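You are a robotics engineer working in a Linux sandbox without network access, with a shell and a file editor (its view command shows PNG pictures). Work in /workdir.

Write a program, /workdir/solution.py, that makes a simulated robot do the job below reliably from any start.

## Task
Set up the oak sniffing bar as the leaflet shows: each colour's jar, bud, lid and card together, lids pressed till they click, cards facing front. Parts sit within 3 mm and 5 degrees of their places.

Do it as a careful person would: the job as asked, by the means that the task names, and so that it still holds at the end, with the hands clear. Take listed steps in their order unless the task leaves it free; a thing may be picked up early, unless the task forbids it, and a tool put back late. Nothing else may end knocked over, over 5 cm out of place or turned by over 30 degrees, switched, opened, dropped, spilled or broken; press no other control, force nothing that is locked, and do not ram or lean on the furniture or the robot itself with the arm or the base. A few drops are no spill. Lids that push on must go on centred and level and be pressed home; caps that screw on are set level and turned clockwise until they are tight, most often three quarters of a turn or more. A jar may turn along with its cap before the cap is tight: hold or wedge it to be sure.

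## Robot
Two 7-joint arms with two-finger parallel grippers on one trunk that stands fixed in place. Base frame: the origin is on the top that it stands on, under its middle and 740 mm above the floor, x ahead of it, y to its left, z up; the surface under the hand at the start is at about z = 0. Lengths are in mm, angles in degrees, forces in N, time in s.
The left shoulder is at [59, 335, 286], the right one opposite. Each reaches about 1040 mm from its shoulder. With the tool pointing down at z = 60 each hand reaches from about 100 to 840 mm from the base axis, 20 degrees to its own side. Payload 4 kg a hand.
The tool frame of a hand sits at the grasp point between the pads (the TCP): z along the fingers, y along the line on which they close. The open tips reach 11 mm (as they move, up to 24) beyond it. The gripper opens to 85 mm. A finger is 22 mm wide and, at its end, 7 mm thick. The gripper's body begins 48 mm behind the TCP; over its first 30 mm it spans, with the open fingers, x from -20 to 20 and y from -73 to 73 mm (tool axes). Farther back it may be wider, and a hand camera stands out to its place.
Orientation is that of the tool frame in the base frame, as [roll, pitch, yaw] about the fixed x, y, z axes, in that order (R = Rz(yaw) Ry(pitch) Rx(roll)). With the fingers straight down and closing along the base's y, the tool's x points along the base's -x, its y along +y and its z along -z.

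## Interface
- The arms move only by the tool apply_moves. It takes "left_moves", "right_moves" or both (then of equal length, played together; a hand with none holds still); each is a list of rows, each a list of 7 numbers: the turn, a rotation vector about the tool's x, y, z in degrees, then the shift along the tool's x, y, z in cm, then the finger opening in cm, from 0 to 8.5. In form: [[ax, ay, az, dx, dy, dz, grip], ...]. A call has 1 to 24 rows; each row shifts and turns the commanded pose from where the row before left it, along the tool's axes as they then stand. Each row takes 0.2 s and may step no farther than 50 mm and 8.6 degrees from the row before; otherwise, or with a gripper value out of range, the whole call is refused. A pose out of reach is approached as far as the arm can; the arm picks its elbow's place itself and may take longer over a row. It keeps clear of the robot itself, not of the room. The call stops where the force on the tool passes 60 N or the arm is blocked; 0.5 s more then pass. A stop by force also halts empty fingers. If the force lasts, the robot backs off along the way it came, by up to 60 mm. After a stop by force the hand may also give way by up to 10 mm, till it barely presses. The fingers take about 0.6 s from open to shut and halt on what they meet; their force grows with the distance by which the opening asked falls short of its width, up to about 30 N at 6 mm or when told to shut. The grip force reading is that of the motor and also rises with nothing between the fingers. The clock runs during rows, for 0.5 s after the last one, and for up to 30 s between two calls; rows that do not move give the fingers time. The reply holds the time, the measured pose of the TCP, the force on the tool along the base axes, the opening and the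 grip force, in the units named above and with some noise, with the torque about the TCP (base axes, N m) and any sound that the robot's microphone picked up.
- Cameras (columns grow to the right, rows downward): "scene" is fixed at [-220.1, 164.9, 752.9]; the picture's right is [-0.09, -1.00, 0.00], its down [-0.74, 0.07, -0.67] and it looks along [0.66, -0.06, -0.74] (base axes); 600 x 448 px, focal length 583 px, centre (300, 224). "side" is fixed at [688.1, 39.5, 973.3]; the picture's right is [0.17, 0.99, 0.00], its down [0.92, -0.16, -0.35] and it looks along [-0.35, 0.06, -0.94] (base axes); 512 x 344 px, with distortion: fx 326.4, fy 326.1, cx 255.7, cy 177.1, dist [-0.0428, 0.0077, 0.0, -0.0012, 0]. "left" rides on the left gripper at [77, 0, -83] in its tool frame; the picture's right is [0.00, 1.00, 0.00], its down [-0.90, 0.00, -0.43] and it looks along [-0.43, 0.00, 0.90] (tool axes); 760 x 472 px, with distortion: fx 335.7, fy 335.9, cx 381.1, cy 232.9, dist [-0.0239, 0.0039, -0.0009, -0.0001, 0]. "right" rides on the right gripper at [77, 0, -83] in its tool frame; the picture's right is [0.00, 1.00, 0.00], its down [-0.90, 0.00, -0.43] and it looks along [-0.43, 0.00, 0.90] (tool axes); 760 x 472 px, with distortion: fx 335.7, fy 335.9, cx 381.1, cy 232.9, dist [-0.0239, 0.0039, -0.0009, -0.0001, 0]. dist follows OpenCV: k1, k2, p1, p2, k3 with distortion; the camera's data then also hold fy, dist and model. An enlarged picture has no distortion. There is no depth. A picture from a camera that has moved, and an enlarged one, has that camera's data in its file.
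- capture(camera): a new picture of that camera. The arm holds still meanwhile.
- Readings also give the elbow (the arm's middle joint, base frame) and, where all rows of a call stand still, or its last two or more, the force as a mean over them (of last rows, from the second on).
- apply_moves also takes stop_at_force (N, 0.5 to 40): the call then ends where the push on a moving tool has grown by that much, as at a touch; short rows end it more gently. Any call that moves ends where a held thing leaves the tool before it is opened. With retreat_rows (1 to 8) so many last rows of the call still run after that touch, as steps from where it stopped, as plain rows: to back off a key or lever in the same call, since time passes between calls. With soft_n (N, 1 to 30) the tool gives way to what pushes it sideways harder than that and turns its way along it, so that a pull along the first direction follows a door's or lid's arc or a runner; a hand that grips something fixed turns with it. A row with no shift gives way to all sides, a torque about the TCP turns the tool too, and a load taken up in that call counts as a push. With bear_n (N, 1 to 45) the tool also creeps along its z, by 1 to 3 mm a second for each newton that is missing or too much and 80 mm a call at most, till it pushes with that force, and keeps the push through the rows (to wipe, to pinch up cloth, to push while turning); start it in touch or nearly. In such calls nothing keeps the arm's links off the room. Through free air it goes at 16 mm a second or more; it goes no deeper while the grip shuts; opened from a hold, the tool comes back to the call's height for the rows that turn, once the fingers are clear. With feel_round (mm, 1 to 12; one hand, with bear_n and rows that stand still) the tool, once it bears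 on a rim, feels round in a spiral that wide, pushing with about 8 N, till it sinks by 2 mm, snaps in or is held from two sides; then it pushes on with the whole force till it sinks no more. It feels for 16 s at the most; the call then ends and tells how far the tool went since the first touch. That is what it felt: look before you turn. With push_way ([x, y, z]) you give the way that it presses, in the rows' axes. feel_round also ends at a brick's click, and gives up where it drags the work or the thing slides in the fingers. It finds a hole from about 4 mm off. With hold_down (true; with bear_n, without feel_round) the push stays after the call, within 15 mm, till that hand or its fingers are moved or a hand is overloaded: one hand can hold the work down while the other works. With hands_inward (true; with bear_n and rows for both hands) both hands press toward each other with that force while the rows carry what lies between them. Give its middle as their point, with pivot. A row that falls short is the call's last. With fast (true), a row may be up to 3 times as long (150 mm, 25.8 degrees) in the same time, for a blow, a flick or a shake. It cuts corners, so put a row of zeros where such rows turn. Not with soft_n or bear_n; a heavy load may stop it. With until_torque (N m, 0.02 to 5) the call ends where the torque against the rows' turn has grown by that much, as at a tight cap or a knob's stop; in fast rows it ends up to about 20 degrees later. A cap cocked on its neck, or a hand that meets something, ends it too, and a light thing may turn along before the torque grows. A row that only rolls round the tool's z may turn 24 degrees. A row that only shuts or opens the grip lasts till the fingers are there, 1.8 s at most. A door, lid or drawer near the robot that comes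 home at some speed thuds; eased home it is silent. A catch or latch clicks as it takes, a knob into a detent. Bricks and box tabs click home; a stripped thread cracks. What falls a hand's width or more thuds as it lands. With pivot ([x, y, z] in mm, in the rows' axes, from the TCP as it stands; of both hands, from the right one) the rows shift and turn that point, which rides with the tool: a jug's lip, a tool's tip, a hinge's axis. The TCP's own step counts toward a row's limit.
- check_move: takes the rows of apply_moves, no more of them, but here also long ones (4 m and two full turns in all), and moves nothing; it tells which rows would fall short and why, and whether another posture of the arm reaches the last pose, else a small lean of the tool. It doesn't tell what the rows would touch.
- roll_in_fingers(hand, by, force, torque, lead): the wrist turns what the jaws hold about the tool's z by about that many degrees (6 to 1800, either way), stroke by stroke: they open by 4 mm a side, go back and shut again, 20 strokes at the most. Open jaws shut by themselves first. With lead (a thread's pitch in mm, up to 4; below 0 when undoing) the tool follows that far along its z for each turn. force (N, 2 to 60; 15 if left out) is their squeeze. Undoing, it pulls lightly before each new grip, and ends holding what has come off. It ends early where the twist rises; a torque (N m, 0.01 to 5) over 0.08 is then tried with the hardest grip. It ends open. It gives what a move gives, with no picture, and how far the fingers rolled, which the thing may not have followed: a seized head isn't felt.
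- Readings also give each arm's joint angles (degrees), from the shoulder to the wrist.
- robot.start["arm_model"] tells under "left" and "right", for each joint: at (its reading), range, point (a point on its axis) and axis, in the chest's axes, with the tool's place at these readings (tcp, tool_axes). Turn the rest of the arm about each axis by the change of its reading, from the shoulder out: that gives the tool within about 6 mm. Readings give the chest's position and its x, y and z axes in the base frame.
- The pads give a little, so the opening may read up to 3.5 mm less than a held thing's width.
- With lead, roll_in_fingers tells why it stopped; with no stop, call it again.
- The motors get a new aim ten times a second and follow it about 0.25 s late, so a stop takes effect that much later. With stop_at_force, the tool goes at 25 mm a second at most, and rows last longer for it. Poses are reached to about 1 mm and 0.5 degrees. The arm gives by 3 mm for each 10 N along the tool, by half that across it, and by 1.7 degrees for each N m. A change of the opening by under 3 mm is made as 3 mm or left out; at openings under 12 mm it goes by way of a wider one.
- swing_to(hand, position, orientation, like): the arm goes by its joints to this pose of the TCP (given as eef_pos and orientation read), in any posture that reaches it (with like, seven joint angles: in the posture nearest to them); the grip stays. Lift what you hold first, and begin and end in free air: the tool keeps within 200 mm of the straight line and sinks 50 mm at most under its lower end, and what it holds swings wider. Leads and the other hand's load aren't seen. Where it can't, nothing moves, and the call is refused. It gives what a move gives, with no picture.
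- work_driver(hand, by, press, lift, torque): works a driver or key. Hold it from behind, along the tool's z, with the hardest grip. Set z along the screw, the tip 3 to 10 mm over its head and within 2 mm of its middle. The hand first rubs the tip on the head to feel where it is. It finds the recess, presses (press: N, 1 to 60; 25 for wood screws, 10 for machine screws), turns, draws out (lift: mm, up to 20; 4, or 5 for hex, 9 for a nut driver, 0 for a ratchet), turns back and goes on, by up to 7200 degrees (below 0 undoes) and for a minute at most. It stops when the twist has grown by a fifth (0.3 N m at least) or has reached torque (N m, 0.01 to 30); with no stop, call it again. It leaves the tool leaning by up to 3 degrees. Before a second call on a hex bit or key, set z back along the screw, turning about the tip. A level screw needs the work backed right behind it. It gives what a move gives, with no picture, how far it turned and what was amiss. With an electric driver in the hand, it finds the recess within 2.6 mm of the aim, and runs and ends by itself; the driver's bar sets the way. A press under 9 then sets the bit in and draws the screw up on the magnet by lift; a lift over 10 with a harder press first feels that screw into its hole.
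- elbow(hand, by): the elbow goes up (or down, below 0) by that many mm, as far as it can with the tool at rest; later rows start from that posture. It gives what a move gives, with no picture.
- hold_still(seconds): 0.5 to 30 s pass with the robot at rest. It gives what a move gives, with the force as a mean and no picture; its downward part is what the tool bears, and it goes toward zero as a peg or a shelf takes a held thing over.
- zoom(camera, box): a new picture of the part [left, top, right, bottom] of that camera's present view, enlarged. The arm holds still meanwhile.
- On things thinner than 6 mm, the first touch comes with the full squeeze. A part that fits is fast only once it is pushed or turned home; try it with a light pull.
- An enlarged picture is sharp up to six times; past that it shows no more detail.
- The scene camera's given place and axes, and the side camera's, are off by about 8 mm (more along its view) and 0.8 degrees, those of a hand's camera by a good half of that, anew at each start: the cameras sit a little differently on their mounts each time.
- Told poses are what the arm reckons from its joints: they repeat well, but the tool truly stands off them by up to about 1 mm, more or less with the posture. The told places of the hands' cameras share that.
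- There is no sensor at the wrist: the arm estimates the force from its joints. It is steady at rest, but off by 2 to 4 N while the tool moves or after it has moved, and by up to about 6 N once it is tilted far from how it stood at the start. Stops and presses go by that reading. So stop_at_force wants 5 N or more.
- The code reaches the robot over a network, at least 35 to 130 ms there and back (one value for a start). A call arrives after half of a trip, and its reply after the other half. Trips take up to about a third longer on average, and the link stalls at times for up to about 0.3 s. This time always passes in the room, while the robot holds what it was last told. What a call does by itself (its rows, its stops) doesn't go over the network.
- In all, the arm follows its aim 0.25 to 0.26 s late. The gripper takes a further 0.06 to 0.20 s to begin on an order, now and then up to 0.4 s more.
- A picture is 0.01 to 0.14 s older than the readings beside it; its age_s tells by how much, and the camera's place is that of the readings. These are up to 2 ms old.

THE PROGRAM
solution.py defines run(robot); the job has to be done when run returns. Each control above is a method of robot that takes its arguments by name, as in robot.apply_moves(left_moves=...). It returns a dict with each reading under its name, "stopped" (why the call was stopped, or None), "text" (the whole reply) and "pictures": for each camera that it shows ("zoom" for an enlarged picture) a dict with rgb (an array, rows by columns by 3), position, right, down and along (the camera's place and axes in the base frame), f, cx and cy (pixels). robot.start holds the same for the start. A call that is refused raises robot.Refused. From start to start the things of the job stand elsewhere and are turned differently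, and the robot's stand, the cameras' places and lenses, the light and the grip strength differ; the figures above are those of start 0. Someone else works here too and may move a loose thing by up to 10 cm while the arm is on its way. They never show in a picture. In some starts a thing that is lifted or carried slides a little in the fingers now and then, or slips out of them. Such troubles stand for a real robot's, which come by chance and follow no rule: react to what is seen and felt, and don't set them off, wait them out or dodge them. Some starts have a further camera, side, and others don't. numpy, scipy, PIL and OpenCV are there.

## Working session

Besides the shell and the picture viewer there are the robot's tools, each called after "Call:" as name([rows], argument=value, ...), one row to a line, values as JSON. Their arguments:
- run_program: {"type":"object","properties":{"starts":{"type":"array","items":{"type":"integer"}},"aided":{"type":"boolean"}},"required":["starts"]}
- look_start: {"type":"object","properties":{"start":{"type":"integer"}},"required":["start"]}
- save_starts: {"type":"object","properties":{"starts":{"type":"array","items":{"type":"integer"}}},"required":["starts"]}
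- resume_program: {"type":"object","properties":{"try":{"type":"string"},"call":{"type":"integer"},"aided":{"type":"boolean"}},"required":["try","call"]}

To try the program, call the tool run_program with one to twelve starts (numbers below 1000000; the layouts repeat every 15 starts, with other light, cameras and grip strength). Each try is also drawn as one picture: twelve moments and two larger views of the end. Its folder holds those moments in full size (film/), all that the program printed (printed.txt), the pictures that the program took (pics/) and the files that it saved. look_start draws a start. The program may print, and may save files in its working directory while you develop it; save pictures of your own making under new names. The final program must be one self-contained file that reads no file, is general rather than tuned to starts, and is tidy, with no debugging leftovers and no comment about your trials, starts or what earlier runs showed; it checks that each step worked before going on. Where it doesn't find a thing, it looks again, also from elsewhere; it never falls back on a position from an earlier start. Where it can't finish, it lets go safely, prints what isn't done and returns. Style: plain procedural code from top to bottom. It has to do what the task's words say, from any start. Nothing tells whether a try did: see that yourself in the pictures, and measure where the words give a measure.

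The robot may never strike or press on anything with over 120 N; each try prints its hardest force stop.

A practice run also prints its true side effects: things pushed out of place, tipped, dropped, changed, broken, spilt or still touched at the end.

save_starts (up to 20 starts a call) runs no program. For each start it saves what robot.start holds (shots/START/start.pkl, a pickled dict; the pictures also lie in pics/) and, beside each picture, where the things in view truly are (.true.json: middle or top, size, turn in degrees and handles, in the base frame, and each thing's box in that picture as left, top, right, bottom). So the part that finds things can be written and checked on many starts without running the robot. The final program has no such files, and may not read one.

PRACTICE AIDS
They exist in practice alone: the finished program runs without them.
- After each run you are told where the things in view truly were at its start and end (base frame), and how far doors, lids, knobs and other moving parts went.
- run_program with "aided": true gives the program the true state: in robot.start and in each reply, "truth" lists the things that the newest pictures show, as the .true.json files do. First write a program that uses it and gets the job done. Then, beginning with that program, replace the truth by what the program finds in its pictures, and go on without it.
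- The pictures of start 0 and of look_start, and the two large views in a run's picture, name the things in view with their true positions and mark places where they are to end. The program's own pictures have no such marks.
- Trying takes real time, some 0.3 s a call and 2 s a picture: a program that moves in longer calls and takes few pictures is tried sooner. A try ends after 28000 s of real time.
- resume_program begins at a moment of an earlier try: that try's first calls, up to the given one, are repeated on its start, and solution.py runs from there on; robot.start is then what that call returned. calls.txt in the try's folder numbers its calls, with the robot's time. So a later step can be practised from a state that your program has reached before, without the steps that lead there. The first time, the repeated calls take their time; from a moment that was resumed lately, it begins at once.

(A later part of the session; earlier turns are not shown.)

```bash
cd /workdir; cat dev/p3d*.py
```

```text
# ---------------------------------------------------------------- looking

def look(hand):
    return view_of(command("capture", camera=hand)["pictures"][hand], hand)


def look_closer(view, place, half):
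    """An enlarged view of what a view shows within so many pixels of a place."""
    u, v = np.clip(project(view, place[:3]), half, np.array(view.soft.shape[1::-1]) - half).astype(int).tolist()
    reply = command("zoom", camera=view.hand, box=[u - half, v - half, u + half, v + half])
    return view_of(reply["pictures"]["zoom"], view.hand)


def look_down(place, height, yaws=range(0, 360, 30), aside=0):
    """A list with a view from above the place; it is empty if no hand gets there."""
    try:
        return [look(approach([compose(pose(*place[:2], height, yaw), pose(aside)) for yaw in yaws], 85, 0, [])[0])]
    except Trouble:
        return []


def look_round(lookouts):
    """Yields views of the table from those lookouts that the hands can reach."""
    for hand in usable_hands():
        for x, y, z, yaw in lookouts:
            if travel(hand, pose(x, SIDE[hand] * y, z, SIDE[hand] * yaw)):
                yield look(hand)


def sightings(views, kind, colour, z, ruled_out=()):
    """The poses at which the views show a thing, first the one on which they agree best."""
    enough = SEARCH[kind][2]
    found = [locate(view, kind, colour, z, ruled_out=ruled_out) for view in views]
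    found = [(score, place) for score, place in found if score > 0.8 * enough]
    votes = [(score + sum(s * s for s, p in found if np.linalg.norm((p - place)[:2]) < 30), place)
             for score, place in found if score > enough]
    return [place for _, place in sorted(votes, key=lambda vote: -vote[0])]


def find(views, kind, colour, z=0):
    """Finds a thing in the views, and adds views from other lookouts for as long as it is not seen."""
    more = look_round(MORE_LOOKOUTS + LOOKOUTS)
    while not (seen := sightings(views, kind, colour, z)):
        if (view := next(more, None)) is None:
            raise Trouble(f"no view shows the {kind}")
        views.append(view)
    S.places[kind, colour] = seen[0]


def look_at_front(place):
    return look_down(compose(place, pose(0, -70)), 230, place[3] + np.array([90, 70, 110, 50, 130]))


def round_the_holder(views):
    """Yields views from all sides of each thing that looks like the card holder, and from other lookouts."""
    visited = []
    for lookouts in ([], MORE_LOOKOUTS, [], [], LOOKOUTS, []):
        for place in sightings(views, "holder", None, 0, visited)[:1]:
            visited.append(place)
            for turn in (0, 180, 90, 270):
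                yield from look_at_front(place + pose(0, 0, 0, turn))
        yield from look_round(lookouts)


def find_cards(views, wanted):
    """Finds the cards in their holder by their printed fronts; a wanted one tells from where to look at all."""
    colours = [colour for colour in COLOURS if ("card", colour) not in S.done]
    for thing in [("holder", None)] + [("card", colour) for colour in colours]:
        S.places.pop(thing, None)
    more = round_the_holder(views)
    while not (seen := [place for c in wanted for place in sightings(views, "card", c, CARD_IN_HOLDER)]):
        if (view := next(more, None)) is None:
            raise Trouble("no view shows the cards")
        views.append(view)
    views += look_at_front(seen[0])
    for colour in colours:
        with suppress(Trouble):
            find(views, "card", colour, CARD_IN_HOLDER)
    near = [p for (kind, _), p in S.places.items() if kind == "card" and np.linalg.norm((p - seen[0])[:2]) < 100]
    S.places["holder", None] = pose(*np.mean(near or seen[:1], axis=0)[:2], 0, seen[0][3])


def calibrate(hand):
    """Finds how the hand's camera sits on its mount, from views of the bar with the hand turned and shifted."""
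    bar, views = S.places["bar", None], []
    for x, z, turns in ((0, 320, (-90, 90)), (-85, 170, (120, 0, -120)), (85, 170, (-120, 0, 120))):
        for turn in turns:
            above = to_world(bar, (x, -25, z))
            if travel(hand, pose(*above, 180 + polar(hand, above)[1] + turn)):
                views.append(look(hand))
    if len(views) < 3:
        raise Trouble(f"the {hand} hand cannot look at the bar")
    bar = max((locate(view, "bar", None, 0) for view in views[:2]), key=lambda found: found[0])[1]
    for some in (views[:2], views):
        bar, agreeing = fit(some, "bar", None, bar, (10, 10, 0, 3, 0, 0), (20, 14, 10, 6, 4), (5, 5, 8, 0.5, 0.5, 0.5))
    if agreeing < 100 * len(views):
        raise Trouble(f"the {hand} camera's views of the bar do not agree")
    S.places["bar", None] = bar


def survey():
    for hand in SIDE:
        lift(hand, 430 - hand_pose(hand)[2], 40)
    for hand in SIDE:
        unwind(hand)
    views = list(look_round(LOOKOUTS))
    find(views, "bar", None)
    find(views, "leaflet", None)
    for hand in usable_hands():
        calibrate(hand)
    find(views, "leaflet", None)
    find_cards(views, COLOURS)
    for kind, z in (("lid", 0), ("jar", 0), ("bud", TRAY_FLOOR)):
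        for colour in COLOURS:
            find(views, kind, colour, z)


def measure(view, kind, colour, place, reach):
    """The exact pose of a part that stands within so many mm of the place, or None."""
    shifts = np.arange(-reach, reach + 0.1, 0.75)
    if kind == "bud":
        score, place = locate(view, kind, colour, place[2], place, reach)
        if score < 0.75:
            return None
        return fit([view], kind, colour, place, (3, 3, 0, 10, 0, 0), (9, 9))[0]
    if kind == "card":
        place = align(view, kind, colour, place, lattice([0], shifts, [0]))
        place, agreeing = fit([view], kind, colour, place, (3, 5, 0, 3, 0, 3), (14, 8, 4, 3, 2))
    else:
        place = align(view, kind, colour, place, lattice(shifts, shifts, [0]))
        place, agreeing = fit([view], kind, colour, place, (3, 3, 0.3, 0, 0, 0))
    return place if agreeing >= AGREEING[kind] else None


def spot(view, kind, colour):
    """Measures a loose part at its last place, or where the view shows it now."""
    last = S.places[kind, colour]
    if kind not in SEATS:
        return refine([view], kind, colour, last, (2, 2, 0, 1, 0, 0))[1]
    place = measure(view, kind, colour, last, 14)
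    if place is None and kind != "card":
        score, place = locate(view, kind, colour, last[2], last, 130)
        place = measure(view, kind, colour, place, 40) if score > 0.5 else None
    if place is None:
        raise Trouble("it is not where it was")
    if kind in ROUND:
        place[2:4] = last[2:4]
    elif kind == "card":
        place[:2] = to_world(place, (0, 0, 10))[:2]
    else:
        place[3] = last[3] + wrap(2 * (place[3] - last[3])) / 2
    return pose(*place[:4])


def points_backwards(view, colour, place):
    """Whether the narrow end of a bud that lies at this place points to the place's -x."""
    along = np.arange(-24, 24.1, 0.5)
    points = to_world(place, lattice(along, np.arange(-16, 16.1, 0.5), [9.5])).reshape(len(along), -1, 3)
    widths = sample(view.tints[..., list(TINTS).index(BUD_TINTS[colour])], project(view, points)).sum(1) + 1e-6
    return widths @ (along - np.average(along, weights=widths)) ** 3 < 0


def shows_holes(view, place):
    """Whether a lid at this place has its top up, where a ring of two dozen dark holes is."""
    rings = np.array([circle(radius, 14.5, 240) for radius in (21, 22, 23, 24)])
    brightness = np.log(sample(view.soft, project(view, to_world(place, rings))).sum(2) + 0.05)
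    return np.abs(np.fft.rfft(brightness)[:, 23:26]).max() / 120 > 0.05


def refit_bar(view):
    """Measures the bar in a close view, which also takes up the arm's own error in this posture."""
    place, agreeing = fit([view], "bar", None, S.places["bar", None] * (1, 1, 0, 1, 0, 0), (2, 2, 0.5, 0.7, 0.2, 0.2),
                          (12, 8, 5, 3, 2))
    if agreeing < AGREEING["bar"]:
        find([], "bar", None)
        raise Trouble("the bar is not seen where it was")
    S.places["bar", None] = place


def refit_load(view, colour):
    """Measures how the held part sits in the fingers, starting from how it was taken."""
    kind, now = S.load[view.hand][0], hand_pose(view.hand)
    place = compose(now, S.first_grasp)
    if kind == "card":
        place, agreeing = fit([view], kind, colour, place, (2, 0.5, 1.5, 0.5, 0.5, 0.5), (16, 8, 4, 3, 2))
    else:
        place = compose(place, pose(0, 0, 0, now[3] - place[3]))
        place = align(view, kind, colour, place, lattice(np.arange(-6, 6.1, 0.5), (-1, 0, 1), np.arange(-9, 4, 0.5)))
        place, agreeing = fit([view], kind, colour, place, (3, 1, 3, 0, 0.5, 0))
    if agreeing >= AGREEING[kind]:
        S.load[view.hand] = kind, compose(inverse(now), place)


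def floor_patch(view, place):
    """Points round a bud's place, in its frame, and the logarithm of the view's brightness there."""
    grid = np.arange(-24, 24.1, 0.3)
    points = lattice(grid, grid, [12.5]).reshape(len(grid), len(grid), 3)
    return points, np.log(sample(view.soft, project(view, to_world(place, points))).sum(2) + 0.05)


def lumps(view, place, fine=1, coarse=3):
    """The light and dark spots round a bud's place, between two sizes."""
    patch = floor_patch(view, place)[1]
    return cv2.GaussianBlur(patch, (0, 0), fine) - cv2.GaussianBlur(patch, (0, 0), coarse)


def oval(points, half_x, half_y):
    """Below 1 for points within a level oval."""
    return np.hypot(points[..., 0] / half_x, points[..., 1] / half_y)


def holds_bud(view, colour):
    """Tells a bud in its jar from the jar's smooth floor by its rough surface."""
    middle = oval(floor_patch(view, seat("bud", colour))[0], 13, 8) < 1
    return np.median(np.abs(lumps(view, seat("bud", colour), 2, 6.7))[middle]) > 0.018


def bud_in_jar(view, colour):
    """The pose at which a bud's tapered outline best covers what is rough on a jar's floor, in its seat's frame."""
    points, patch = floor_patch(view, seat("bud", colour))
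    rough = np.hypot(*np.gradient(patch))
    rough = cv2.morphologyEx(rough, cv2.MORPH_CLOSE, cv2.getStructuringElement(cv2.MORPH_ELLIPSE, (5, 5)))
    floor = oval(points, 18.7, 18.7) < 1
    level = np.sqrt(np.prod(np.percentile(rough[floor], (30, 75))))
    votes, found = (np.minimum(rough / level, 2) - 1) * floor, []
    for yaw in range(360):
        x, y, _ = to_local(pose(0, 0, 0, yaw + BUD_OUTLINE_SKEW), points).transpose(2, 0, 1)
        outline = band(np.linalg.norm([x / 16.8, y / (10 - x / 15)], 2.5, axis=0), -1, 1, 0.1)
        sums = cv2.filter2D(votes, -1, outline, borderType=cv2.BORDER_CONSTANT)
        found.append((sums.max(), *points.reshape(-1, 3)[sums.argmax(), :2], 0, wrap(2 * yaw) / 2))
    return pose(*max(found)[1:])


def portray(colour):
    """Keeps a picture of the lumps on a bud's upper side, as it lies in the tray."""
    for view in look_down(S.places["bud", colour], 180, aside=77):
        place = S.places["bud", colour] = spot(view, "bud", colour)
        close = look_closer(view, place, 55)
        place[3] += 180 * points_backwards(close, colour, place)
        S.portraits[colour] = lumps(close, place)[38:-38, 57:-57]


def over_jar(colour, tips, aside=0):
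    """Both poses of a shut hand along the bar that have its fingertips at this pose in the frame of a bud's seat."""
    middle = compose(seat("bud", colour), tips)
    return [compose(compose(middle, pose(0, 0, 0, turn)), pose(aside, 0, finger_reach(0))) for turn in (0, 180)]


def look_into_jar(colour):
    """Tells a bud's pose in its seat's frame, and how much the side that is up looks like its portrait."""
    view = look(approach(over_jar(colour, pose(0, 0, 56), 55), 0, 0, [])[0])
    refit_bar(view)
    close = look_closer(view, seat("bud", colour), 90)
    place = bud_in_jar(close, colour)
    if colour not in S.portraits:
        return place, 1
    turned = {yaw: lumps(close, seat("bud", colour) + pose(0, 0, 0, yaw)) for yaw in range(0, 360, 3)}
    likeness, yaw = max((cv2.matchTemplate(patch, S.portraits[colour], cv2.TM_CCOEFF_NORMED).max(), yaw)
                        for yaw, patch in turned.items())
    if likeness > SAME_SIDE and abs(wrap(yaw - place[3])) > 90:
        place[3] = wrap(place[3] + 180)
    return place, likeness


def top_offset(view, colour):
    """How far the white top edge of a card in its slot stands behind the slot's middle."""
    slot = seat("card", colour)
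    along, across = np.arange(4, 33, 2) * np.sign(to_local(slot, camera(view)[:3])[0]), np.arange(-14, 12, 0.25)
    points = to_world(slot, lattice(along, across, [HEIGHT["card"]])).reshape(len(along), len(across), 3)
    white = np.percentile(sample(view.soft, project(view, points)).min(2), 10, axis=0)
    rise = white[6:] - white[:-6]
    return across[rise.argmax() + 3] + WIDTH["card"] / 2 if rise.max() > 0.25 else np.inf


def find_fallen(kind, faces):
    """Looks for a part that has fallen over and lies flat or leans on something; tells the tint it shows, or None."""
    found, spread = [], (15, 15, 15, 15, 20, 12 * (kind == "flat"))
    for face in faces:
        S.places.pop((kind, face), None)
    views = look_down(hand_pose(S.active), 260) + list(look_round(LOOKOUTS))
    for face in faces:
        visited = []
        while len(visited) < 2 and (seen := sightings(views, kind, face, BAR_TOP, visited)):
            visited.append(seen[0])
            if close := [view for yaw in (0, 120, 240) for view in look_down(seen[0], 210, range(yaw, yaw + 90, 30))]:
                found.append((*refine(close, kind, face, seen[0], spread), face))
    for score, place, face in sorted(found, key=lambda entry: -entry[0]):
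        if score > 0.65 and (level := axes(place)[2, 2]) > 0.5:
            S.places[kind, face] = pose(*place[:2], max(place[2], 0), place[3]) if level > 0.99 else place
            return face
    return None


def find_again(kind, colour):
    """Looks for a part in its seat, round the place where the hand last was, all over the table, and on the bar."""
    if kind == "card":
        slot = seat(kind, colour)
        if any(locate(view, kind, colour, slot[2], slot, 15)[0] > SEARCH[kind][2] for view in look_at_front(slot)):
            return S.done.add((kind, colour))
        return find_cards(list(look_round(LOOKOUTS)), [colour])
    views = look_down(hand_pose(S.active), 260)
    for view in look_down(seat(kind, colour), 150):
        refit_bar(view)
        if kind == "bud" and holds_bud(view, colour):
            return S.done.add((kind, colour))
        if kind in ROUND and (place := measure(view, kind, colour, seat(kind, colour), 12)) is not None:
            S.places[kind, colour] = place
            return
    try:
        find(views, kind, colour)
    except Trouble:
        find(views, kind, colour, BAR_TOP)
```

```bash
cd /workdir; cat dev/p4*.py
```

```text
# ---------------------------------------------------------------- taking a part

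def tips_below(opening, pitch):
    """How far the lowest corner of the fingertips lies below the TCP."""
    return finger_reach(opening) * np.cos(np.radians(pitch)) + 11 * abs(np.sin(np.radians(pitch)))


def grasps(kind, place):
    """Hand poses that hold a thing standing at this place."""
    turns = range(0, 360, 15) if kind in ROUND else (0, 180)
    height, along = TIP_HEIGHT[kind], (0, -20, 20) if kind == "flat" else (0,)
    tips = [pose(x, 0, max(height, min(height, 2.5) + 11 * abs(np.sin(np.radians(pitch)))), turn, pitch)
            for x in along for pitch in (0, 10, 20, 30, -10) for turn in turns]
    return [compose(compose(place, tip), pose(0, 0, finger_reach(WIDTH[kind]))) for tip in tips]


def holds(hand, kind):
    """Whether the fingers bear on a part; a bud is held too lightly for that to be felt on the way."""
    return kind == "bud" or abs(reading(hand, "finger_gap") - WIDTH[kind]) < 3 and reading(hand, "finger_force") > 0.3


def check_hold(hand):
    if not holds(hand, S.load[hand][0]):
        raise Trouble("it has slipped out of the fingers")


def reach_for(kind, colour):
    """Brings an open hand right over a part, following it if it was moved; tells the hand and the grip's pose."""
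    part = kind, colour
    ignore = [(kind, other) for other in COLOURS] if kind in ("bud", "card") else [part]
    for _ in range(5):
        place = S.places[part]
        if kind != "flat" and abs(place[2] - BAR_TOP) < 5:
            ignore = [part, ("bar", None), ("holder", None)]
        hands = [hand for hand in usable_hands() if kind not in SEATS or polar(hand, seat(*part))[0] > 255]
        hand, goal = approach(grasps(kind, place), OPEN[kind], 90, ignore, hands)
        grasp, views = compose(inverse(goal), place), []
        for _ in range(2):
            views.append(look(hand))
            S.places[part] = spot(views[-1], kind, colour)
            if np.linalg.norm((S.places[part] - place)[:3]) > 12 or abs(wrap(S.places[part][3] - place[3])) > 20:
                break
            goal = compose(S.places[part], inverse(grasp))
            settle(hand, raised(goal, HEIGHT[kind] - TIP_HEIGHT[kind] + 16))
        else:
            if kind == "bud" and points_backwards(views[0], colour, S.places[part]):
                S.places[part][3] += 180
            if kind == "lid" and part in S.lifted and not shows_holes(views[1], S.places[part]):
                S.places[part] += pose(0, 0, HEIGHT["lid"], 0, 0, 180)
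            return hand, goal
    raise Trouble("it does not stay in its place")


def feel_ground(hand, goal):
    """Lowers the open fingers on both sides of a bud until they touch; tells the height of what it lies on."""
    lower(hand, goal[2] - 14, 6, 3)
    ground = hand_pose(hand)[2] - tips_below(S.opening[hand], goal[4])
    return ground + TRAY_FLOOR - TRAY_RIM if abs(ground - TRAY_RIM) < 2 else ground


def keeps_hold(hand, force):
    """Raises a pinched bud a little and waits; tells whether the fingers still bear on it with that force."""
    shift(hand, raised(hand_pose(hand), 5), 3)
    command("hold_still", seconds=3)
    return reading(hand, "finger_force") > force


def pinch_shoulders(hand, openings):
    """On a bud's sloping shoulders the squeeze is hardly felt, so it ends a few steps after the first touch."""
    touches = 0
    for opening in openings:
        set_opening(hand, opening + 3.2, opening)
        touches += reading(hand, "finger_force") > 0.3
        if reading(hand, "finger_force") > 1.15 or touches > 4:
            break
    return keeps_hold(hand, 0.45)


def pinch_sides(hand, openings):
    """By its sides a bud is easily crushed, so the very first grip that is felt is tried, and only three more."""
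    grip, touches = hand_pose(hand), 0
    for opening in openings:
        set_opening(hand, opening + 3.2, opening)
        if reading(hand, "finger_force") > 0.3:
            if keeps_hold(hand, 0.3):
                return True
            shift(hand, grip, 2)
            if (touches := touches + 1) > 3:
                break
    return False


def pinch(hand, ground):
    """Lines a bud up gently, and grips it a little tighter each time until it holds; tells the hand's pose.

    Once a bud has slipped out of the grip by its shoulders, buds are taken by their sides.
    """
    grip, (height, openings) = hand_pose(hand), S.bud_grip
    shift(hand, raised(grip, 4.5), 4)
    set_opening(hand, 28, 24.8, 27.2, 24, 27.2, 23.2, 26.4, 22.4, 26)
    grip[2] = max(ground + height - abs(grip[4]) / 12 + tips_below(openings[0], grip[4]), grip[2] + 1.2)
    settle(hand, grip, across=1, up=0.3)
    grip = hand_pose(hand)
    if (pinch_shoulders if S.bud_grip is BY_SHOULDERS else pinch_sides)(hand, openings):
        return grip
    S.bud_grip = BY_SIDES
    raise Trouble("it slips out of the fingers")


def fetch(kind, colour):
    """Picks a part up; tells with which hand."""
    hand, goal = reach_for(kind, colour)
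    place = S.places[kind, colour]
    if kind == "bud":
        ground = feel_ground(hand, goal)
        if ground > place[2] + 7:
            S.awkward.append((hand, goal))
            raise Trouble("the fingers met something")
        if abs(ground - place[2]) > 2:
            place[2] = ground
            lift(hand, 30)
            hand, goal = reach_for(kind, colour)
            place, ground = S.places[kind, colour], feel_ground(hand, goal)
        place[2] = ground
        S.origin = pinch(hand, ground)
    else:
        if lower(hand, goal[2], 8) > 3:
            S.awkward.append((hand, goal))
            raise Trouble("the fingers met something")
        set_opening(hand, 0)
        if not holds(hand, kind):
            raise Trouble("the grip missed")
        S.origin = hand_pose(hand)
    S.first_grasp = compose(inverse(S.origin), place)
    if kind in ("bud", "flat", "lying"):
        S.first_grasp[[1, 3]] = 0, 180 * round(S.first_grasp[3] / 180)
    S.load[hand] = kind, S.first_grasp
    del S.places[kind, colour]
    S.lifted.add((kind, colour))
    lift(hand, 40)
    check_hold(hand)
    return hand


# ---------------------------------------------------------------- righting a part that has fallen

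def hold_out(giver, options):
    """Holds the load out from one of the hand poses, and readies the other hand; tells the load's pose."""
    offer = approach(options, WIDTH[S.load[giver][0]], 0, [], [giver])[1]
    settle(giver, offer)
    check_hold(giver)
    S.active = OTHER[giver]
    unwind(S.active)
    return compose(offer, S.load[giver][1])


def take_over(giver, kind, place, grips, opening):
    """The other hand takes the part that is held out at this place; tells whether it got hold of it."""
    taker, before = approach([compose(grip, pose(0, 0, 55)) for grip in grips], opening, 0, [], [OTHER[giver]])
    settle(taker, before)
    shift(taker, compose(before, pose(0, 0, -55)), 10, stop_at_force=8)
    set_opening(taker, 0)
    if not holds(taker, kind):
        set_opening(taker, opening)
        shift(taker, compose(before, pose(0, 0, 80)))
        return False
    S.first_grasp = compose(inverse(hand_pose(taker)), place)
    S.load[giver], S.load[taker] = None, (kind, S.first_grasp)
    S.origin = compose(pose(*S.origin[:2]), inverse(S.first_grasp))
    set_opening(giver, 85)
    shift(giver, compose(hand_pose(giver), pose(0, 0, 70)))
    park(giver)
    return True


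def pass_card(giver, colour, face):
    """Passes a card that is held by its edges to the other hand, which takes it by its top; tells that hand."""
    taker, meeting = OTHER[giver], pose(*MEETING, -90 * SIDE[giver], -45)
    printed_side = meeting if face == colour else compose(meeting, pose(0, 0, 3, 0, 0, 180))
    for turn in (0, 180):
        hold_out(giver, [compose(compose(meeting, pose(0, 0, 0, turn)), inverse(S.load[giver][1]))])
        approach([compose(printed_side, pose(130, 0, 15, 0, 90))], 36, 0, [], [taker])
        views, ends = [look(taker)], (printed_side, compose(printed_side, pose(0, 0, 0, 180)))
        upright, upside_down = (refine(views, "flat", colour, end, (2, 5, 5, 1, 7, 2))[0] for end in ends)
        if upright > max(upside_down, 0.6):
            place = fit(views, "flat", colour, printed_side, (3, 3, 3, 3, 6, 2), (14, 8, 4, 3, 2))[0]
            card = compose(place, pose(-HEIGHT["card"] / 2, 0, 1.5, -90, 0, -90))
            if take_over(giver, "card", card, grasps("card", card)[:2], 36):
                return taker
    raise Trouble("the other hand does not get hold of its top")


def pass_jar(giver):
    """Offers each end of a jar that is held across its foot to the other hand, until that has its mouth."""
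    meeting = pose(*MEETING, -90 * SIDE[giver], -45)
    jar = compose(meeting, pose(-8, 0, 25, 180, -90))
    for turn in (0, 180):
        hold_out(giver, [compose(compose(meeting, pose(0, 0, 0, turn)), inverse(S.load[giver][1]))])
        if take_over(giver, "jar", jar, grasps("jar", jar)[:1], OPEN["jar"]):
            return OTHER[giver]
    raise Trouble("the other hand does not get hold of its mouth")


def pass_lid(giver):
    """Passes a lid that is held upside down to the other hand, face to face with the fingers crossed."""
    lid = hold_out(giver, [pose(*MEETING, 0, pitch, -90 * SIDE[giver]) for pitch in (45, -45)])
    across = [grip for grip in grasps("lid", lid)[:24] if abs(axes(grip)[:, 1] @ axes(hand_pose(giver))[:, 1]) < 0.14]
    if take_over(giver, "lid", lid, across, OPEN["lid"]):
        return OTHER[giver]
    raise Trouble("the other hand does not get hold of it")


# ---------------------------------------------------------------- setting a part in

def aim(hand, kind, colour, height):
    """Brings the held part to so much above its seat, by pictures that show both; tells the hand's pose at the seat."""
    for _ in range(5):
        check_hold(hand)
        view = look(hand)
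        refit_bar(view)
        if kind != "bud":
            refit_load(view, colour)
        now, target = compose(hand_pose(hand), S.load[hand][1]), seat(kind, colour)
        if kind in ROUND:
            target[3] = now[3]
        elif kind == "bud":
            target[3] += 180 * round(wrap(now[3] - target[3]) / 180)
        goal = compose(target, inverse(S.load[hand][1]))
        error = raised(target, height) - now
        if np.hypot(*error[:2]) < 0.6 and abs(error[2]) < 3 and abs(wrap(error[3])) < 0.5:
            break
        settle(hand, raised(goal, height), S.load[hand][1][:3], 0.4)
    return goal


def carry(hand, kind, colour):
    """Takes the held part over its seat; a bud goes there end for end only if the arm cannot turn it the right way."""
    turns = range(0, 360, 15) if kind in ROUND else (0, 180) if kind == "bud" else (0,)
    options = [compose(seat(kind, colour) + pose(0, 0, 0, turn), inverse(S.load[hand][1])) for turn in turns]
    above, ignore = ENTRY[kind] + 45, [(other, colour) for other in SEATS]
    if kind == "bud" and choices(options[:1], WIDTH[kind], above, ignore, [hand]):
        options = options[:1] if route(hand, raised(options[0], above), above) else options
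    approach(options, WIDTH[kind], above, ignore, [hand])


def insert(hand, kind, colour):
    """Lowers the held part onto its seat, at last by feeling round for the way in; tells the hand's pose there."""
    for feel in (False, False, True, True, True):
        goal = aim(hand, kind, colour, ENTRY[kind] + 8)
        if lower(hand, goal[2] - 4, 8, 3) > 4 + ENTRY[kind] / 2 and feel:
            play(hand, [[0] * 7] * 2, bear_n=6, feel_round=3)
        check_hold(hand)
        if (left := hand_pose(hand)[2] - goal[2]) < ENTRY[kind] / 2:
            return raised(goal, left)
        lift(hand, 10)
    raise Trouble("it does not go in")


def insert_bud(hand, colour):
    """Lowers a bud to just above the jar's floor, or as far as the fingers fit in; tells the hand's pose there."""
    for _ in range(5):
        goal = raised(aim(hand, "bud", colour, ENTRY["bud"] + 8), 1.1)
        if S.bud_grip is BY_SIDES:
            goal[2] = JAR_RIM - 4.5 + tips_below(S.opening[hand], goal[4])
        if lower(hand, goal[2] + 2, 8, 3) < 4:
            return goal
        lift(hand, 10)
    raise Trouble("it does not go in")


def let_go_of_bud(hand, grip):
    """The jar leaves the fingers little room to open, so they narrow again once they are off the bud."""
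    settle(hand, grip, across=0.7, up=0.4)
    set_opening(hand, S.opening[hand] + 3.2)
    lift(hand, 3.5)
    set_opening(hand, S.opening[hand] - 3.2)


def let_go_of_card(hand, colour, grip, back):
    """Rests a card against the back of its slot with a slight lean, and eases the grip before it opens."""
    slot = seat("card", colour)
    leaning = compose(compose(slot, pose(0, back, 0, 0, 0, -1)), compose(inverse(slot), grip))
    shift(hand, raised(leaning, 3), 3)
    shift(hand, leaning, 1.5)
    set_opening(hand, 1.9)
    shift(hand, raised(leaning, -0.6), 1.5)
    set_opening(hand, 30)
    S.checked -= {("card", other) for other in COLOURS}


def put(hand, kind, colour):
    carry(hand, kind, colour)
    grip = insert_bud(hand, colour) if kind == "bud" else insert(hand, kind, colour)
    S.load[hand], S.places[kind, colour] = None, seat(kind, colour)
    if kind == "card":
        let_go_of_card(hand, colour, grip, 0.4)
    elif kind == "bud":
        let_go_of_bud(hand, grip)
    else:
        set_opening(hand, OPEN[kind])
    lift(hand, 60)


def stroke_bud(colour, options, move):
    """Bears lightly on a bud with the shut fingertips, from one of the hand poses, and makes a move with them."""
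    hand, start = approach(options, 0, 45, [(other, colour) for other in SEATS])
    settle(hand, raised(start, 20), (0, 0, -finger_reach(0)))
    if lower(hand, start[2] + 4, 6, 3) < 3:
        shift(hand, start, 0.7)
    else:
        start[2] = hand_pose(hand)[2]
    shift(hand, start + pose(*axes(seat("bud", colour))[:2] @ move[:3], 0, move[3]), 1)
    lift(hand, 25, 5)


def slide_bud(colour, place, aside, slack):
    """Slides a bud, a little more firmly each time, until it lies so far beside its jar's middle; tells its pose."""
    for effort in np.linspace(0, 1, 10 + int(abs(place[3]) / 25)):
        error = place - pose(0, aside)
        if np.hypot(*error[:2]) < (1.3 + 0.7 * effort) * slack and abs(error[3]) < (1.5 + 1.5 * effort) * slack:
            return place
        start = place[:3] / max(oval(place, *ROOM_IN_JAR), 1)
        end = (start - error[:3]) / max(oval(start - error[:3], *ROOM_IN_JAR), 1)
        tips = pose(*start[:2], HEIGHT["bud"] - 1.4 - 1.5 * effort)
        stroke_bud(colour, over_jar(colour, tips), pose(*end - start, -np.clip(place[3], -30, 30)))
        place = look_into_jar(colour)[0]
    raise Trouble("it does not stay where it is slid in its jar")


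def roll_back(colour, place):
    """Tips a bud from side to side with a fingertip's edge, until the side that was up in the tray is up again."""
    way = -1 if place[1] > 0 else 1
    for behind in (2.2, 2.8, 1.6) * 5:
        place = slide_bud(colour, place, -7 * way, 2)
        edge = pose(0, place[1] - behind * way, HEIGHT["bud"] - 3.3, 0, 0, 15 * way)
        stroke_bud(colour, over_jar(colour, compose(edge, pose(0, 7 * way))), pose(0, 4.5 * way - edge[1]))
        place, likeness = look_into_jar(colour)
        if likeness > SAME_SIDE:
            return
    raise Trouble("it does not roll back")


def arrange_bud(colour):
    """Makes a bud lie in the middle of its jar as it lay in the tray."""
    place, likeness = look_into_jar(colour)
    if likeness < SAME_SIDE:
        attempt(f"{colour} bud", roll_back, colour, place)
        place = look_into_jar(colour)[0]
    slide_bud(colour, place, 0, 1)
    S.checked.add(("bud", colour))


def straighten(colour):
    """Looks at a card in its slot from the front, and stands it up anew for as long as it tips over."""
    hand, grip = approach(grasps("card", seat("card", colour)), 30, 45, [("card", colour)])
    grasp = compose(inverse(grip), seat("card", colour))
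    for back in (0.8, 1.3, 0, 0.4) * 4:
        shift(hand, compose(compose(seat("card", colour), pose(0, -18, 40)), inverse(grasp)))
        view = look(hand)
        refit_bar(view)
        if abs(top_offset(view, colour)) < 4.6:
            return S.checked.add(("card", colour))
        grip = compose(seat("card", colour), inverse(grasp))
        settle(hand, raised(grip, 35))
        if lower(hand, grip[2], 8) > 3:
            raise Trouble("the fingers met something")
        set_opening(hand, 0)
        if not holds(hand, "card"):
            S.done.remove(("card", colour))
            raise Trouble("it is not in its slot")
        let_go_of_card(hand, colour, raised(grip, hand_pose(hand)[2] - grip[2]), back)
        lift(hand, 40)
    raise Trouble("it does not stay upright")


def sits(view, kind, colour):
    """Tells whether a jar or a lid is in the middle of its seat."""
    place = measure(view, kind, colour, seat(kind, colour), 12)
    if place is None:
        raise Trouble("it is not seen in its seat")
    S.places[kind, colour] = place
    return np.hypot(*to_local(seat(kind, colour), place[:3])[:2]) < 2.3


def press(colour):
    """Presses a lid down with both fingertips, harder each time, until it clicks."""
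    options = [seat("lid", colour) + pose(0, 0, 16 + finger_reach(38), turn) for turn in range(0, 360, 15)]
    hand, goal = approach(options, 38, 30, [(other, colour) for other in SEATS])
    refit_bar(look(hand))
    goal[:2] = seat("lid", colour)[:2]
    settle(hand, raised(goal, 8))
    if 1 < lower(hand, goal[2] - 3, 6, 2) < 6.5:
        for force in (15, 25, 35, 45):
            if S.clicks == 0:
                play(hand, [[0, 0, 0, 0, 0, 0, 3.8]] * 5, bear_n=force)
    lift(hand, 50)
    if S.clicks == 0:
        raise Trouble("it does not click")


# ---------------------------------------------------------------- the job

def set_up(kind, colour):
    """Brings a part from where it is into its seat, and checks it there."""
    if (kind, colour) in S.places:
        if kind == "bud" and colour not in S.portraits and (kind, colour) not in S.lifted:
            portray(colour)
        hand = fetch(kind, colour)
        if abs(S.first_grasp[5]) > 90:
            hand = pass_lid(hand)
    elif kind == "jar" and (kind, colour) in S.lifted and find_fallen("lying", [colour]):
        hand = pass_jar(fetch("lying", colour))
    elif kind == "card" and (kind, colour) in S.lifted and (face := find_fallen("flat", [colour, "bright"])):
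        hand = pass_card(fetch("flat", face), colour, face)
    else:
        S.searches[kind, colour] += 1
        find_again(kind, colour)
        del S.searches[kind, colour]
        return
    S.clicks = 0
    put(hand, kind, colour)
    view = look(hand)
    refit_bar(view)
    if kind == "bud" and not holds_bud(view, colour):
        raise Trouble("it is not seen in its jar")
    if kind in ROUND and not sits(view, kind, colour):
        return
    if kind == "lid":
        press(colour)
    del S.places[kind, colour]
    S.done.add((kind, colour))
    if kind == "card":
        straighten(colour)


def free_hand():
    """Sets down what the hand still holds, if it can where it was taken from, opens the fingers and rises."""
    hand = next((hand for hand in SIDE if S.load[hand]), S.active)
    use(hand)
    if S.load[hand] and holds(hand, S.load[hand][0]):
        kind = S.load[hand][0]
        with suppress(Trouble):
            approach([S.origin], WIDTH[kind], 40, [("holder", None), *[("card", colour) for colour in COLOURS]], [hand])
            settle(hand, raised(S.origin, 25))
        lower(hand, S.origin[2] + 2 * (kind == "bud"), 6, 3)
    if S.opening[hand] < OPEN["card"] or S.load[hand]:
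        set_opening(hand, min(reading(hand, "finger_gap") + 18, 85))
    S.load[hand] = None
    lift(hand, 60)


def attempt(subject, step, *arguments):
    """Takes a step; after a trouble it says so and frees the hand. Tells whether the step went through."""
    try:
        step(*arguments)
        return True
    except Trouble as trouble:
        print(f"Trouble with the {subject}: {trouble}")
    with suppress(Trouble):
        free_hand()
    return False


def due(kind, colour):
    """Whether a part is still to be set up and not lost, and what it rests in or covers is there."""
    needs = {"bud": "jar", "lid": "bud"}
    ready = kind not in needs or (needs[kind], colour) in S.done
    return ready and (kind, colour) not in S.done and S.searches[kind, colour] < 4


def run(robot):
    S.robot, S.readings, S.active, S.clicks, S.bud_grip = robot, robot.start, "right", 0, BY_SHOULDERS
    S.opening, S.load, S.mount = dict.fromkeys(SIDE, 85), dict.fromkeys(SIDE), dict.fromkeys(SIDE, pose())
    S.places, S.portraits, S.searches, S.awkward = {}, {}, Counter(), []
    S.lifted, S.done, S.checked = set(), set(), set()
    finish = {"bud": arrange_bud, "card": straighten}
    if any(attempt("survey", survey) for _ in range(3)):
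        for kind in SEATS:
            for colour in np.repeat(COLOURS, 6).tolist() * 4:
                if due(kind, colour) and not attempt(f"{colour} {kind}", set_up, kind, colour):
                    S.places.pop((kind, colour), None)
            for colour in COLOURS * {"bud": 2, "card": 5}.get(kind, 0):
                if (kind, colour) in S.done - S.checked:
                    attempt(f"{colour} {kind}", finish[kind], colour)
    attempt("arm", park, S.active)
    for kind in SEATS:
        for colour in COLOURS:
            if (kind, colour) not in S.done:
                print(f"Not done: the {colour} {kind} is not set in")
            elif kind in finish and (kind, colour) not in S.checked:
                print(f"Not done: the {colour} {kind} is set in, but not seen to sit true")
```

```bash
cd /workdir; cat dev/x21.py; echo ------; cat dev/hook.py; echo -----; cat dev/spy.py; ls runs | tail -20
```

```text
SPOILT=set()
def spoil(kind,c,rng):
    h=fetch(kind,c)
    if kind=='jar':
        g=S.load[h][1]; P=compose(S.origin,g); yaw=rng.uniform(0,360); O=[]
        for y in yaw+np.arange(0,360,30):
            o=pose(0,0,0,y,58); o[:3]=(P[0],P[1],42)-to_world(compose(o,g),(0,0,26)); O.append(o)
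        h,o=approach(O,50,30,[],[h]); lower(h,o[2],6); shift(h,hand_pose(h)+pose(0,0,8,0,14)); set_opening(h,80)
        S.load[h]=None; lift(h,70); shift(h,hand_pose(h)*(1,1,1,1,0,0))
    else:
        S.load[h]='lid',compose(S.load[h][1],pose(0,0,16,0,0,180)); pass_lid(h); free_hand()
def _run(robot):
    S.robot, S.readings, S.active, S.clicks, S.bud_grip = robot, robot.start, "right", 0, BY_SHOULDERS
    S.opening, S.load, S.mount = dict.fromkeys(SIDE, 85), dict.fromkeys(SIDE), dict.fromkeys(SIDE, pose())
    S.places, S.portraits, S.searches, S.awkward = {}, {}, Counter(), []
    S.lifted, S.done, S.checked = set(), set(), set()
    rng=np.random.default_rng(int(abs(robot.start['pictures']['scene']['position'][0])*100))
    survey()
    for kind in ROUND:
        for c in COLOURS[1:]:
            print('==',kind,c,COUNT['n']); attempt('spoil',spoil,kind,c,rng)
            for _ in range(5):
                if (kind,c) not in S.done and (kind=='jar' or ('jar',c) in S.done) and not attempt(f"{c} {kind}", set_up, kind, c): S.places.pop((kind,c),None)
            print('   ->',(kind,c) in S.done,fmt(off(kind,c)))
------


import pickle, time, inspect
np.set_printoptions(suppress=True,precision=2,linewidth=200)
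LOG=[]; CALLS=[]; TRUE={}; COUNT={}
_command=command
def command(name,**a):
    r=_command(name,**a); COUNT[name]=COUNT.get(name,0)+1; COUNT['n']=COUNT.get('n',0)+1
    for t in r.get('truth') or []: TRUE[t['name']]=t
    if name in('capture','zoom'):
        p=dict(r['pictures'][a['camera'] if name=='capture' else 'zoom']); h=a['camera']
        p.update(cam=h,tag=getattr(S,'tag',''),zoom=name=='zoom',truth=dict(TRUE),n=COUNT['n'],mount=getattr(S,'mount',{}).get(h),places=dict(S.places),done=set(S.done))
        if h in SIDE: p.update(hand=hand_pose(h),gap=reading(h,'finger_gap'),load=S.load[h])
        p['jpg']=cv2.imencode('.jpg',p.pop('rgb'),[cv2.IMWRITE_JPEG_QUALITY,97,cv2.IMWRITE_JPEG_SAMPLING_FACTOR,cv2.IMWRITE_JPEG_SAMPLING_FACTOR_444])[1]
        LOG.append(p)
    h=getattr(S,'active','right'); R=S.readings
    CALLS.append('%d %s %s %s gap %.1f/%.1f ask %.1f F%s q%s %s %s %s'%(COUNT['n'],'<'.join(f.function for f in inspect.stack(0)[2:6]),h[0],hand_pose(h).round(1),reading(h,'finger_gap'),reading(h,'finger_force'),S.opening[h],reading(h,'ft_force'),[int(q) for q in reading(h,'joint angles')],(r.get('stopped') or '')[:60],r.get('heard') or '',r['text'][:150].replace('\n',' ') if name=='check_move' else ''))
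    if name=='check_move': S.why=r['text']
    elif r.get('stopped') and ('stop_at_force' not in a or 'left the' in r['stopped']) and (any(S.load.values()) or 'left the' not in r['stopped']): print('  !! stopped',COUNT['n'],r['stopped'][:70])
    if r.get('heard') not in(None,'snap'): print('  heard',COUNT['n'],r['heard'])
    return r
NAMES={'jar':'%s sniffing jar','bud':'%s bud','lid':'%s lens lid','card':'%s name card','bar':'oak jar bar','holder':'card holder','leaflet':'leaflet'}
def true_pose(kind,colour=None,T=None):
    n=NAMES[kind]; t=(T or TRUE).get(n%colour if colour else n)
    return None if t is None else pose(*t['centre'][:2],t['foot_top_z'][0],t['yaw'])
def save_log(): pickle.dump(LOG,open('log.pkl','wb')); open('trace.txt','w').write('\n'.join(CALLS))
-----


import inspect
OUT=[]
def say(*a): OUT.append(' '.join(str(x) for x in a))
def note(*a): print('TROUBLE',COUNT['n'],*a); say('TROUBLE',COUNT['n'],*a)
def tr(k,c): return TRUE.get(NAMES[k]%c if c else NAMES[k])
def off(k,c):
    t=tr(k,c)
    if not t or true_pose('bar') is None: return None
    s=compose(true_pose('bar'),pose(station(c),*SEATS[k])); d=to_local(s,t['centre'])-[0,0,HEIGHT[k]/2]
    return d,wrap(2*(t['yaw']-s[3]))/2,t['tilt']
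def fmt(o): return '?' if o is None else '%.0f,%.0f,%.0f y%d t%d'%(*o[0],o[1],o[2])
LAST={}
def watch():
    for n,t in TRUE.items():
        o=LAST.get(n)
        if o and (np.linalg.norm(np.subtract(o['centre'],t['centre']))>3.5 or abs(wrap(o['yaw']-t['yaw']))>6) and n!=getattr(S,'cur','') and ('name card' not in n or np.linalg.norm(np.subtract(o['centre'],t['centre']))>11):
            print('  MOVED',COUNT['n'],n,'by %.0f'%np.linalg.norm(np.subtract(o['centre'],t['centre'])),'z%d t%d'%(t['centre'][2],t['tilt']))
        LAST[n]=t
_look=look
def look(hand):
    S.tag=inspect.stack()[1].function; v=_look(hand); watch(); return v
_survey=survey
def survey():
    _survey()
    for (k,c),p in S.places.items():
        t=true_pose(k,c)
        if t is not None and (np.linalg.norm((p-t)[:2])>9 or k in('bar','card') and abs(wrap(p[3]-t[3]))>5): say('  survey',k,c,(p-t)[:4].round(0))
    say('survey pictures',COUNT['capture'])
_unwind=unwind
def unwind(hand):
    if inspect.stack()[1].function!='survey': print('  unwind',COUNT['n'],inspect.stack()[2].function,hand)
    _unwind(hand)
_kh=keeps_hold
def keeps_hold(hand,force):
    f=reading(hand,'finger_force'); r=_kh(hand,force); S.info='a%.1f f%.1f p%d f%.1f'%(S.opening[hand],f,hand_pose(hand)[4],reading(hand,'finger_force')); say('grip',COUNT['n'],S.info); return r
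_fetch=fetch
def fetch(k,c):
    S.info=''; S.cur=''; h=_fetch(k,c); S.cur=NAMES[k]%c if k in NAMES else ''; say('fetched',k,c,h,COUNT['n']); return h
_lower=lower
def lower(hand,z,force,step=4):
    r=_lower(hand,z,force,step)
    if inspect.stack()[1].function.startswith('insert'):
        say('entry',COUNT['n'],S.load[hand][0],round(r,1))
        if S.load[hand][0]=='bud': S.info+=' f%.1f'%reading(hand,'finger_force')
        if r>=(4 if S.load[hand][0]=='bud' else 4+ENTRY[S.load[hand][0]]/2): print('  blocked',COUNT['n'],S.load[hand][0],round(r,1))
    return r
_sits=sits
def sits(v,k,c):
    r=None
    try:
        r=_sits(v,k,c); return r
    finally:
        o=off(k,c)
        if not r or o and abs(o[0]).max()>2.3: print(k,c[0],fmt(o),COUNT['n'],'' if r else 'REDO')
_holds_bud=holds_bud
def holds_bud(v,c):
    r=_holds_bud(v,c); o=off('bud',c); far=o and np.abs(o[0]).max()>25
    if r or not far or inspect.stack()[1].function=='set_up': (say if r else print)('bud',c[0],fmt(o),S.info,'' if r else 'NOT SEEN')
    return r
_lij=look_into_jar
def look_into_jar(c):
    r,l=_lij(c); LOG[-2]['tag']='top '+c; o=off('bud',c)
    S.line=getattr(S,'line','')+' [%.1f y%d L%d|%s]'%(np.hypot(*r[:2]),r[3],l*100,'%.1f y%d'%(np.hypot(*o[0][:2]),round(o[1]))+(' t%d'%o[2] if o[2] else '') if o else '?'); return r,l
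_cb=arrange_bud
def arrange_bud(c):
    S.line=''; S.cur=NAMES['bud']%c; n=COUNT['n']
    try: _cb(c)
    finally: print('C',n,c[0],S.line,(' REV' if abs(wrap(tr('bud',c)['yaw']-true_pose('bar')[3]))>90 else '') if tr('bud',c) else '')
_su=top_offset
CARDS=[]
def top_offset(v,c):
    r=_su(v,c); o=off('card',c)
    say('card',c,COUNT['n'],'%.1f'%r,fmt(o))
    CARDS.append(c[0]+'%.0f '%r if abs(r)<4.6 else c[0])
    if o and abs(r)<4.6 and o[2]>2: print('  CARD?',OUT[-1])
    return r
_fh=free_hand
def free_hand(): print('   at',COUNT['n']); _fh()
_run=run
def run(robot):
    for t in robot.start.get('truth',[]): TRUE[t['name']]=t
    try: _run(robot)
    finally:
        save_log(); open('said.txt','w').write('\n'.join(OUT)); print(''.join(CARDS)); print(COUNT['n'],S.readings['clock'])
_ff=find_fallen
def find_fallen(kind,faces):
    r=_ff(kind,faces); t=tr('jar' if kind=='lying' else 'card',faces[0])
    print('  fallen',COUNT['n'],r,S.places[kind,r].round(0) if r else '',t and (t['centre'],t['yaw'],t['tilt'])); return r
_rf=refine
def refine(views,kind,*a):
    r=_rf(views,kind,*a)
    if kind=='lying': print('   refine',len(views),'%.2f'%r[0],r[1].round(0))
    return r
_to=take_over
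def take_over(giver,kind,*a):
    n=COUNT['n']; r=_to(giver,kind,*a); print('  take_over',n,COUNT['n'],giver,kind,r); return r
112_start133
112_start134
112_start135
112_start136
112_start137
113_start138
113_start139
113_start140
113_start141
113_start142
113_start143
113_start144
113_start145
113_start146
113_start147
113_start148
113_start149
114_start85
115_start12
115_start7
```

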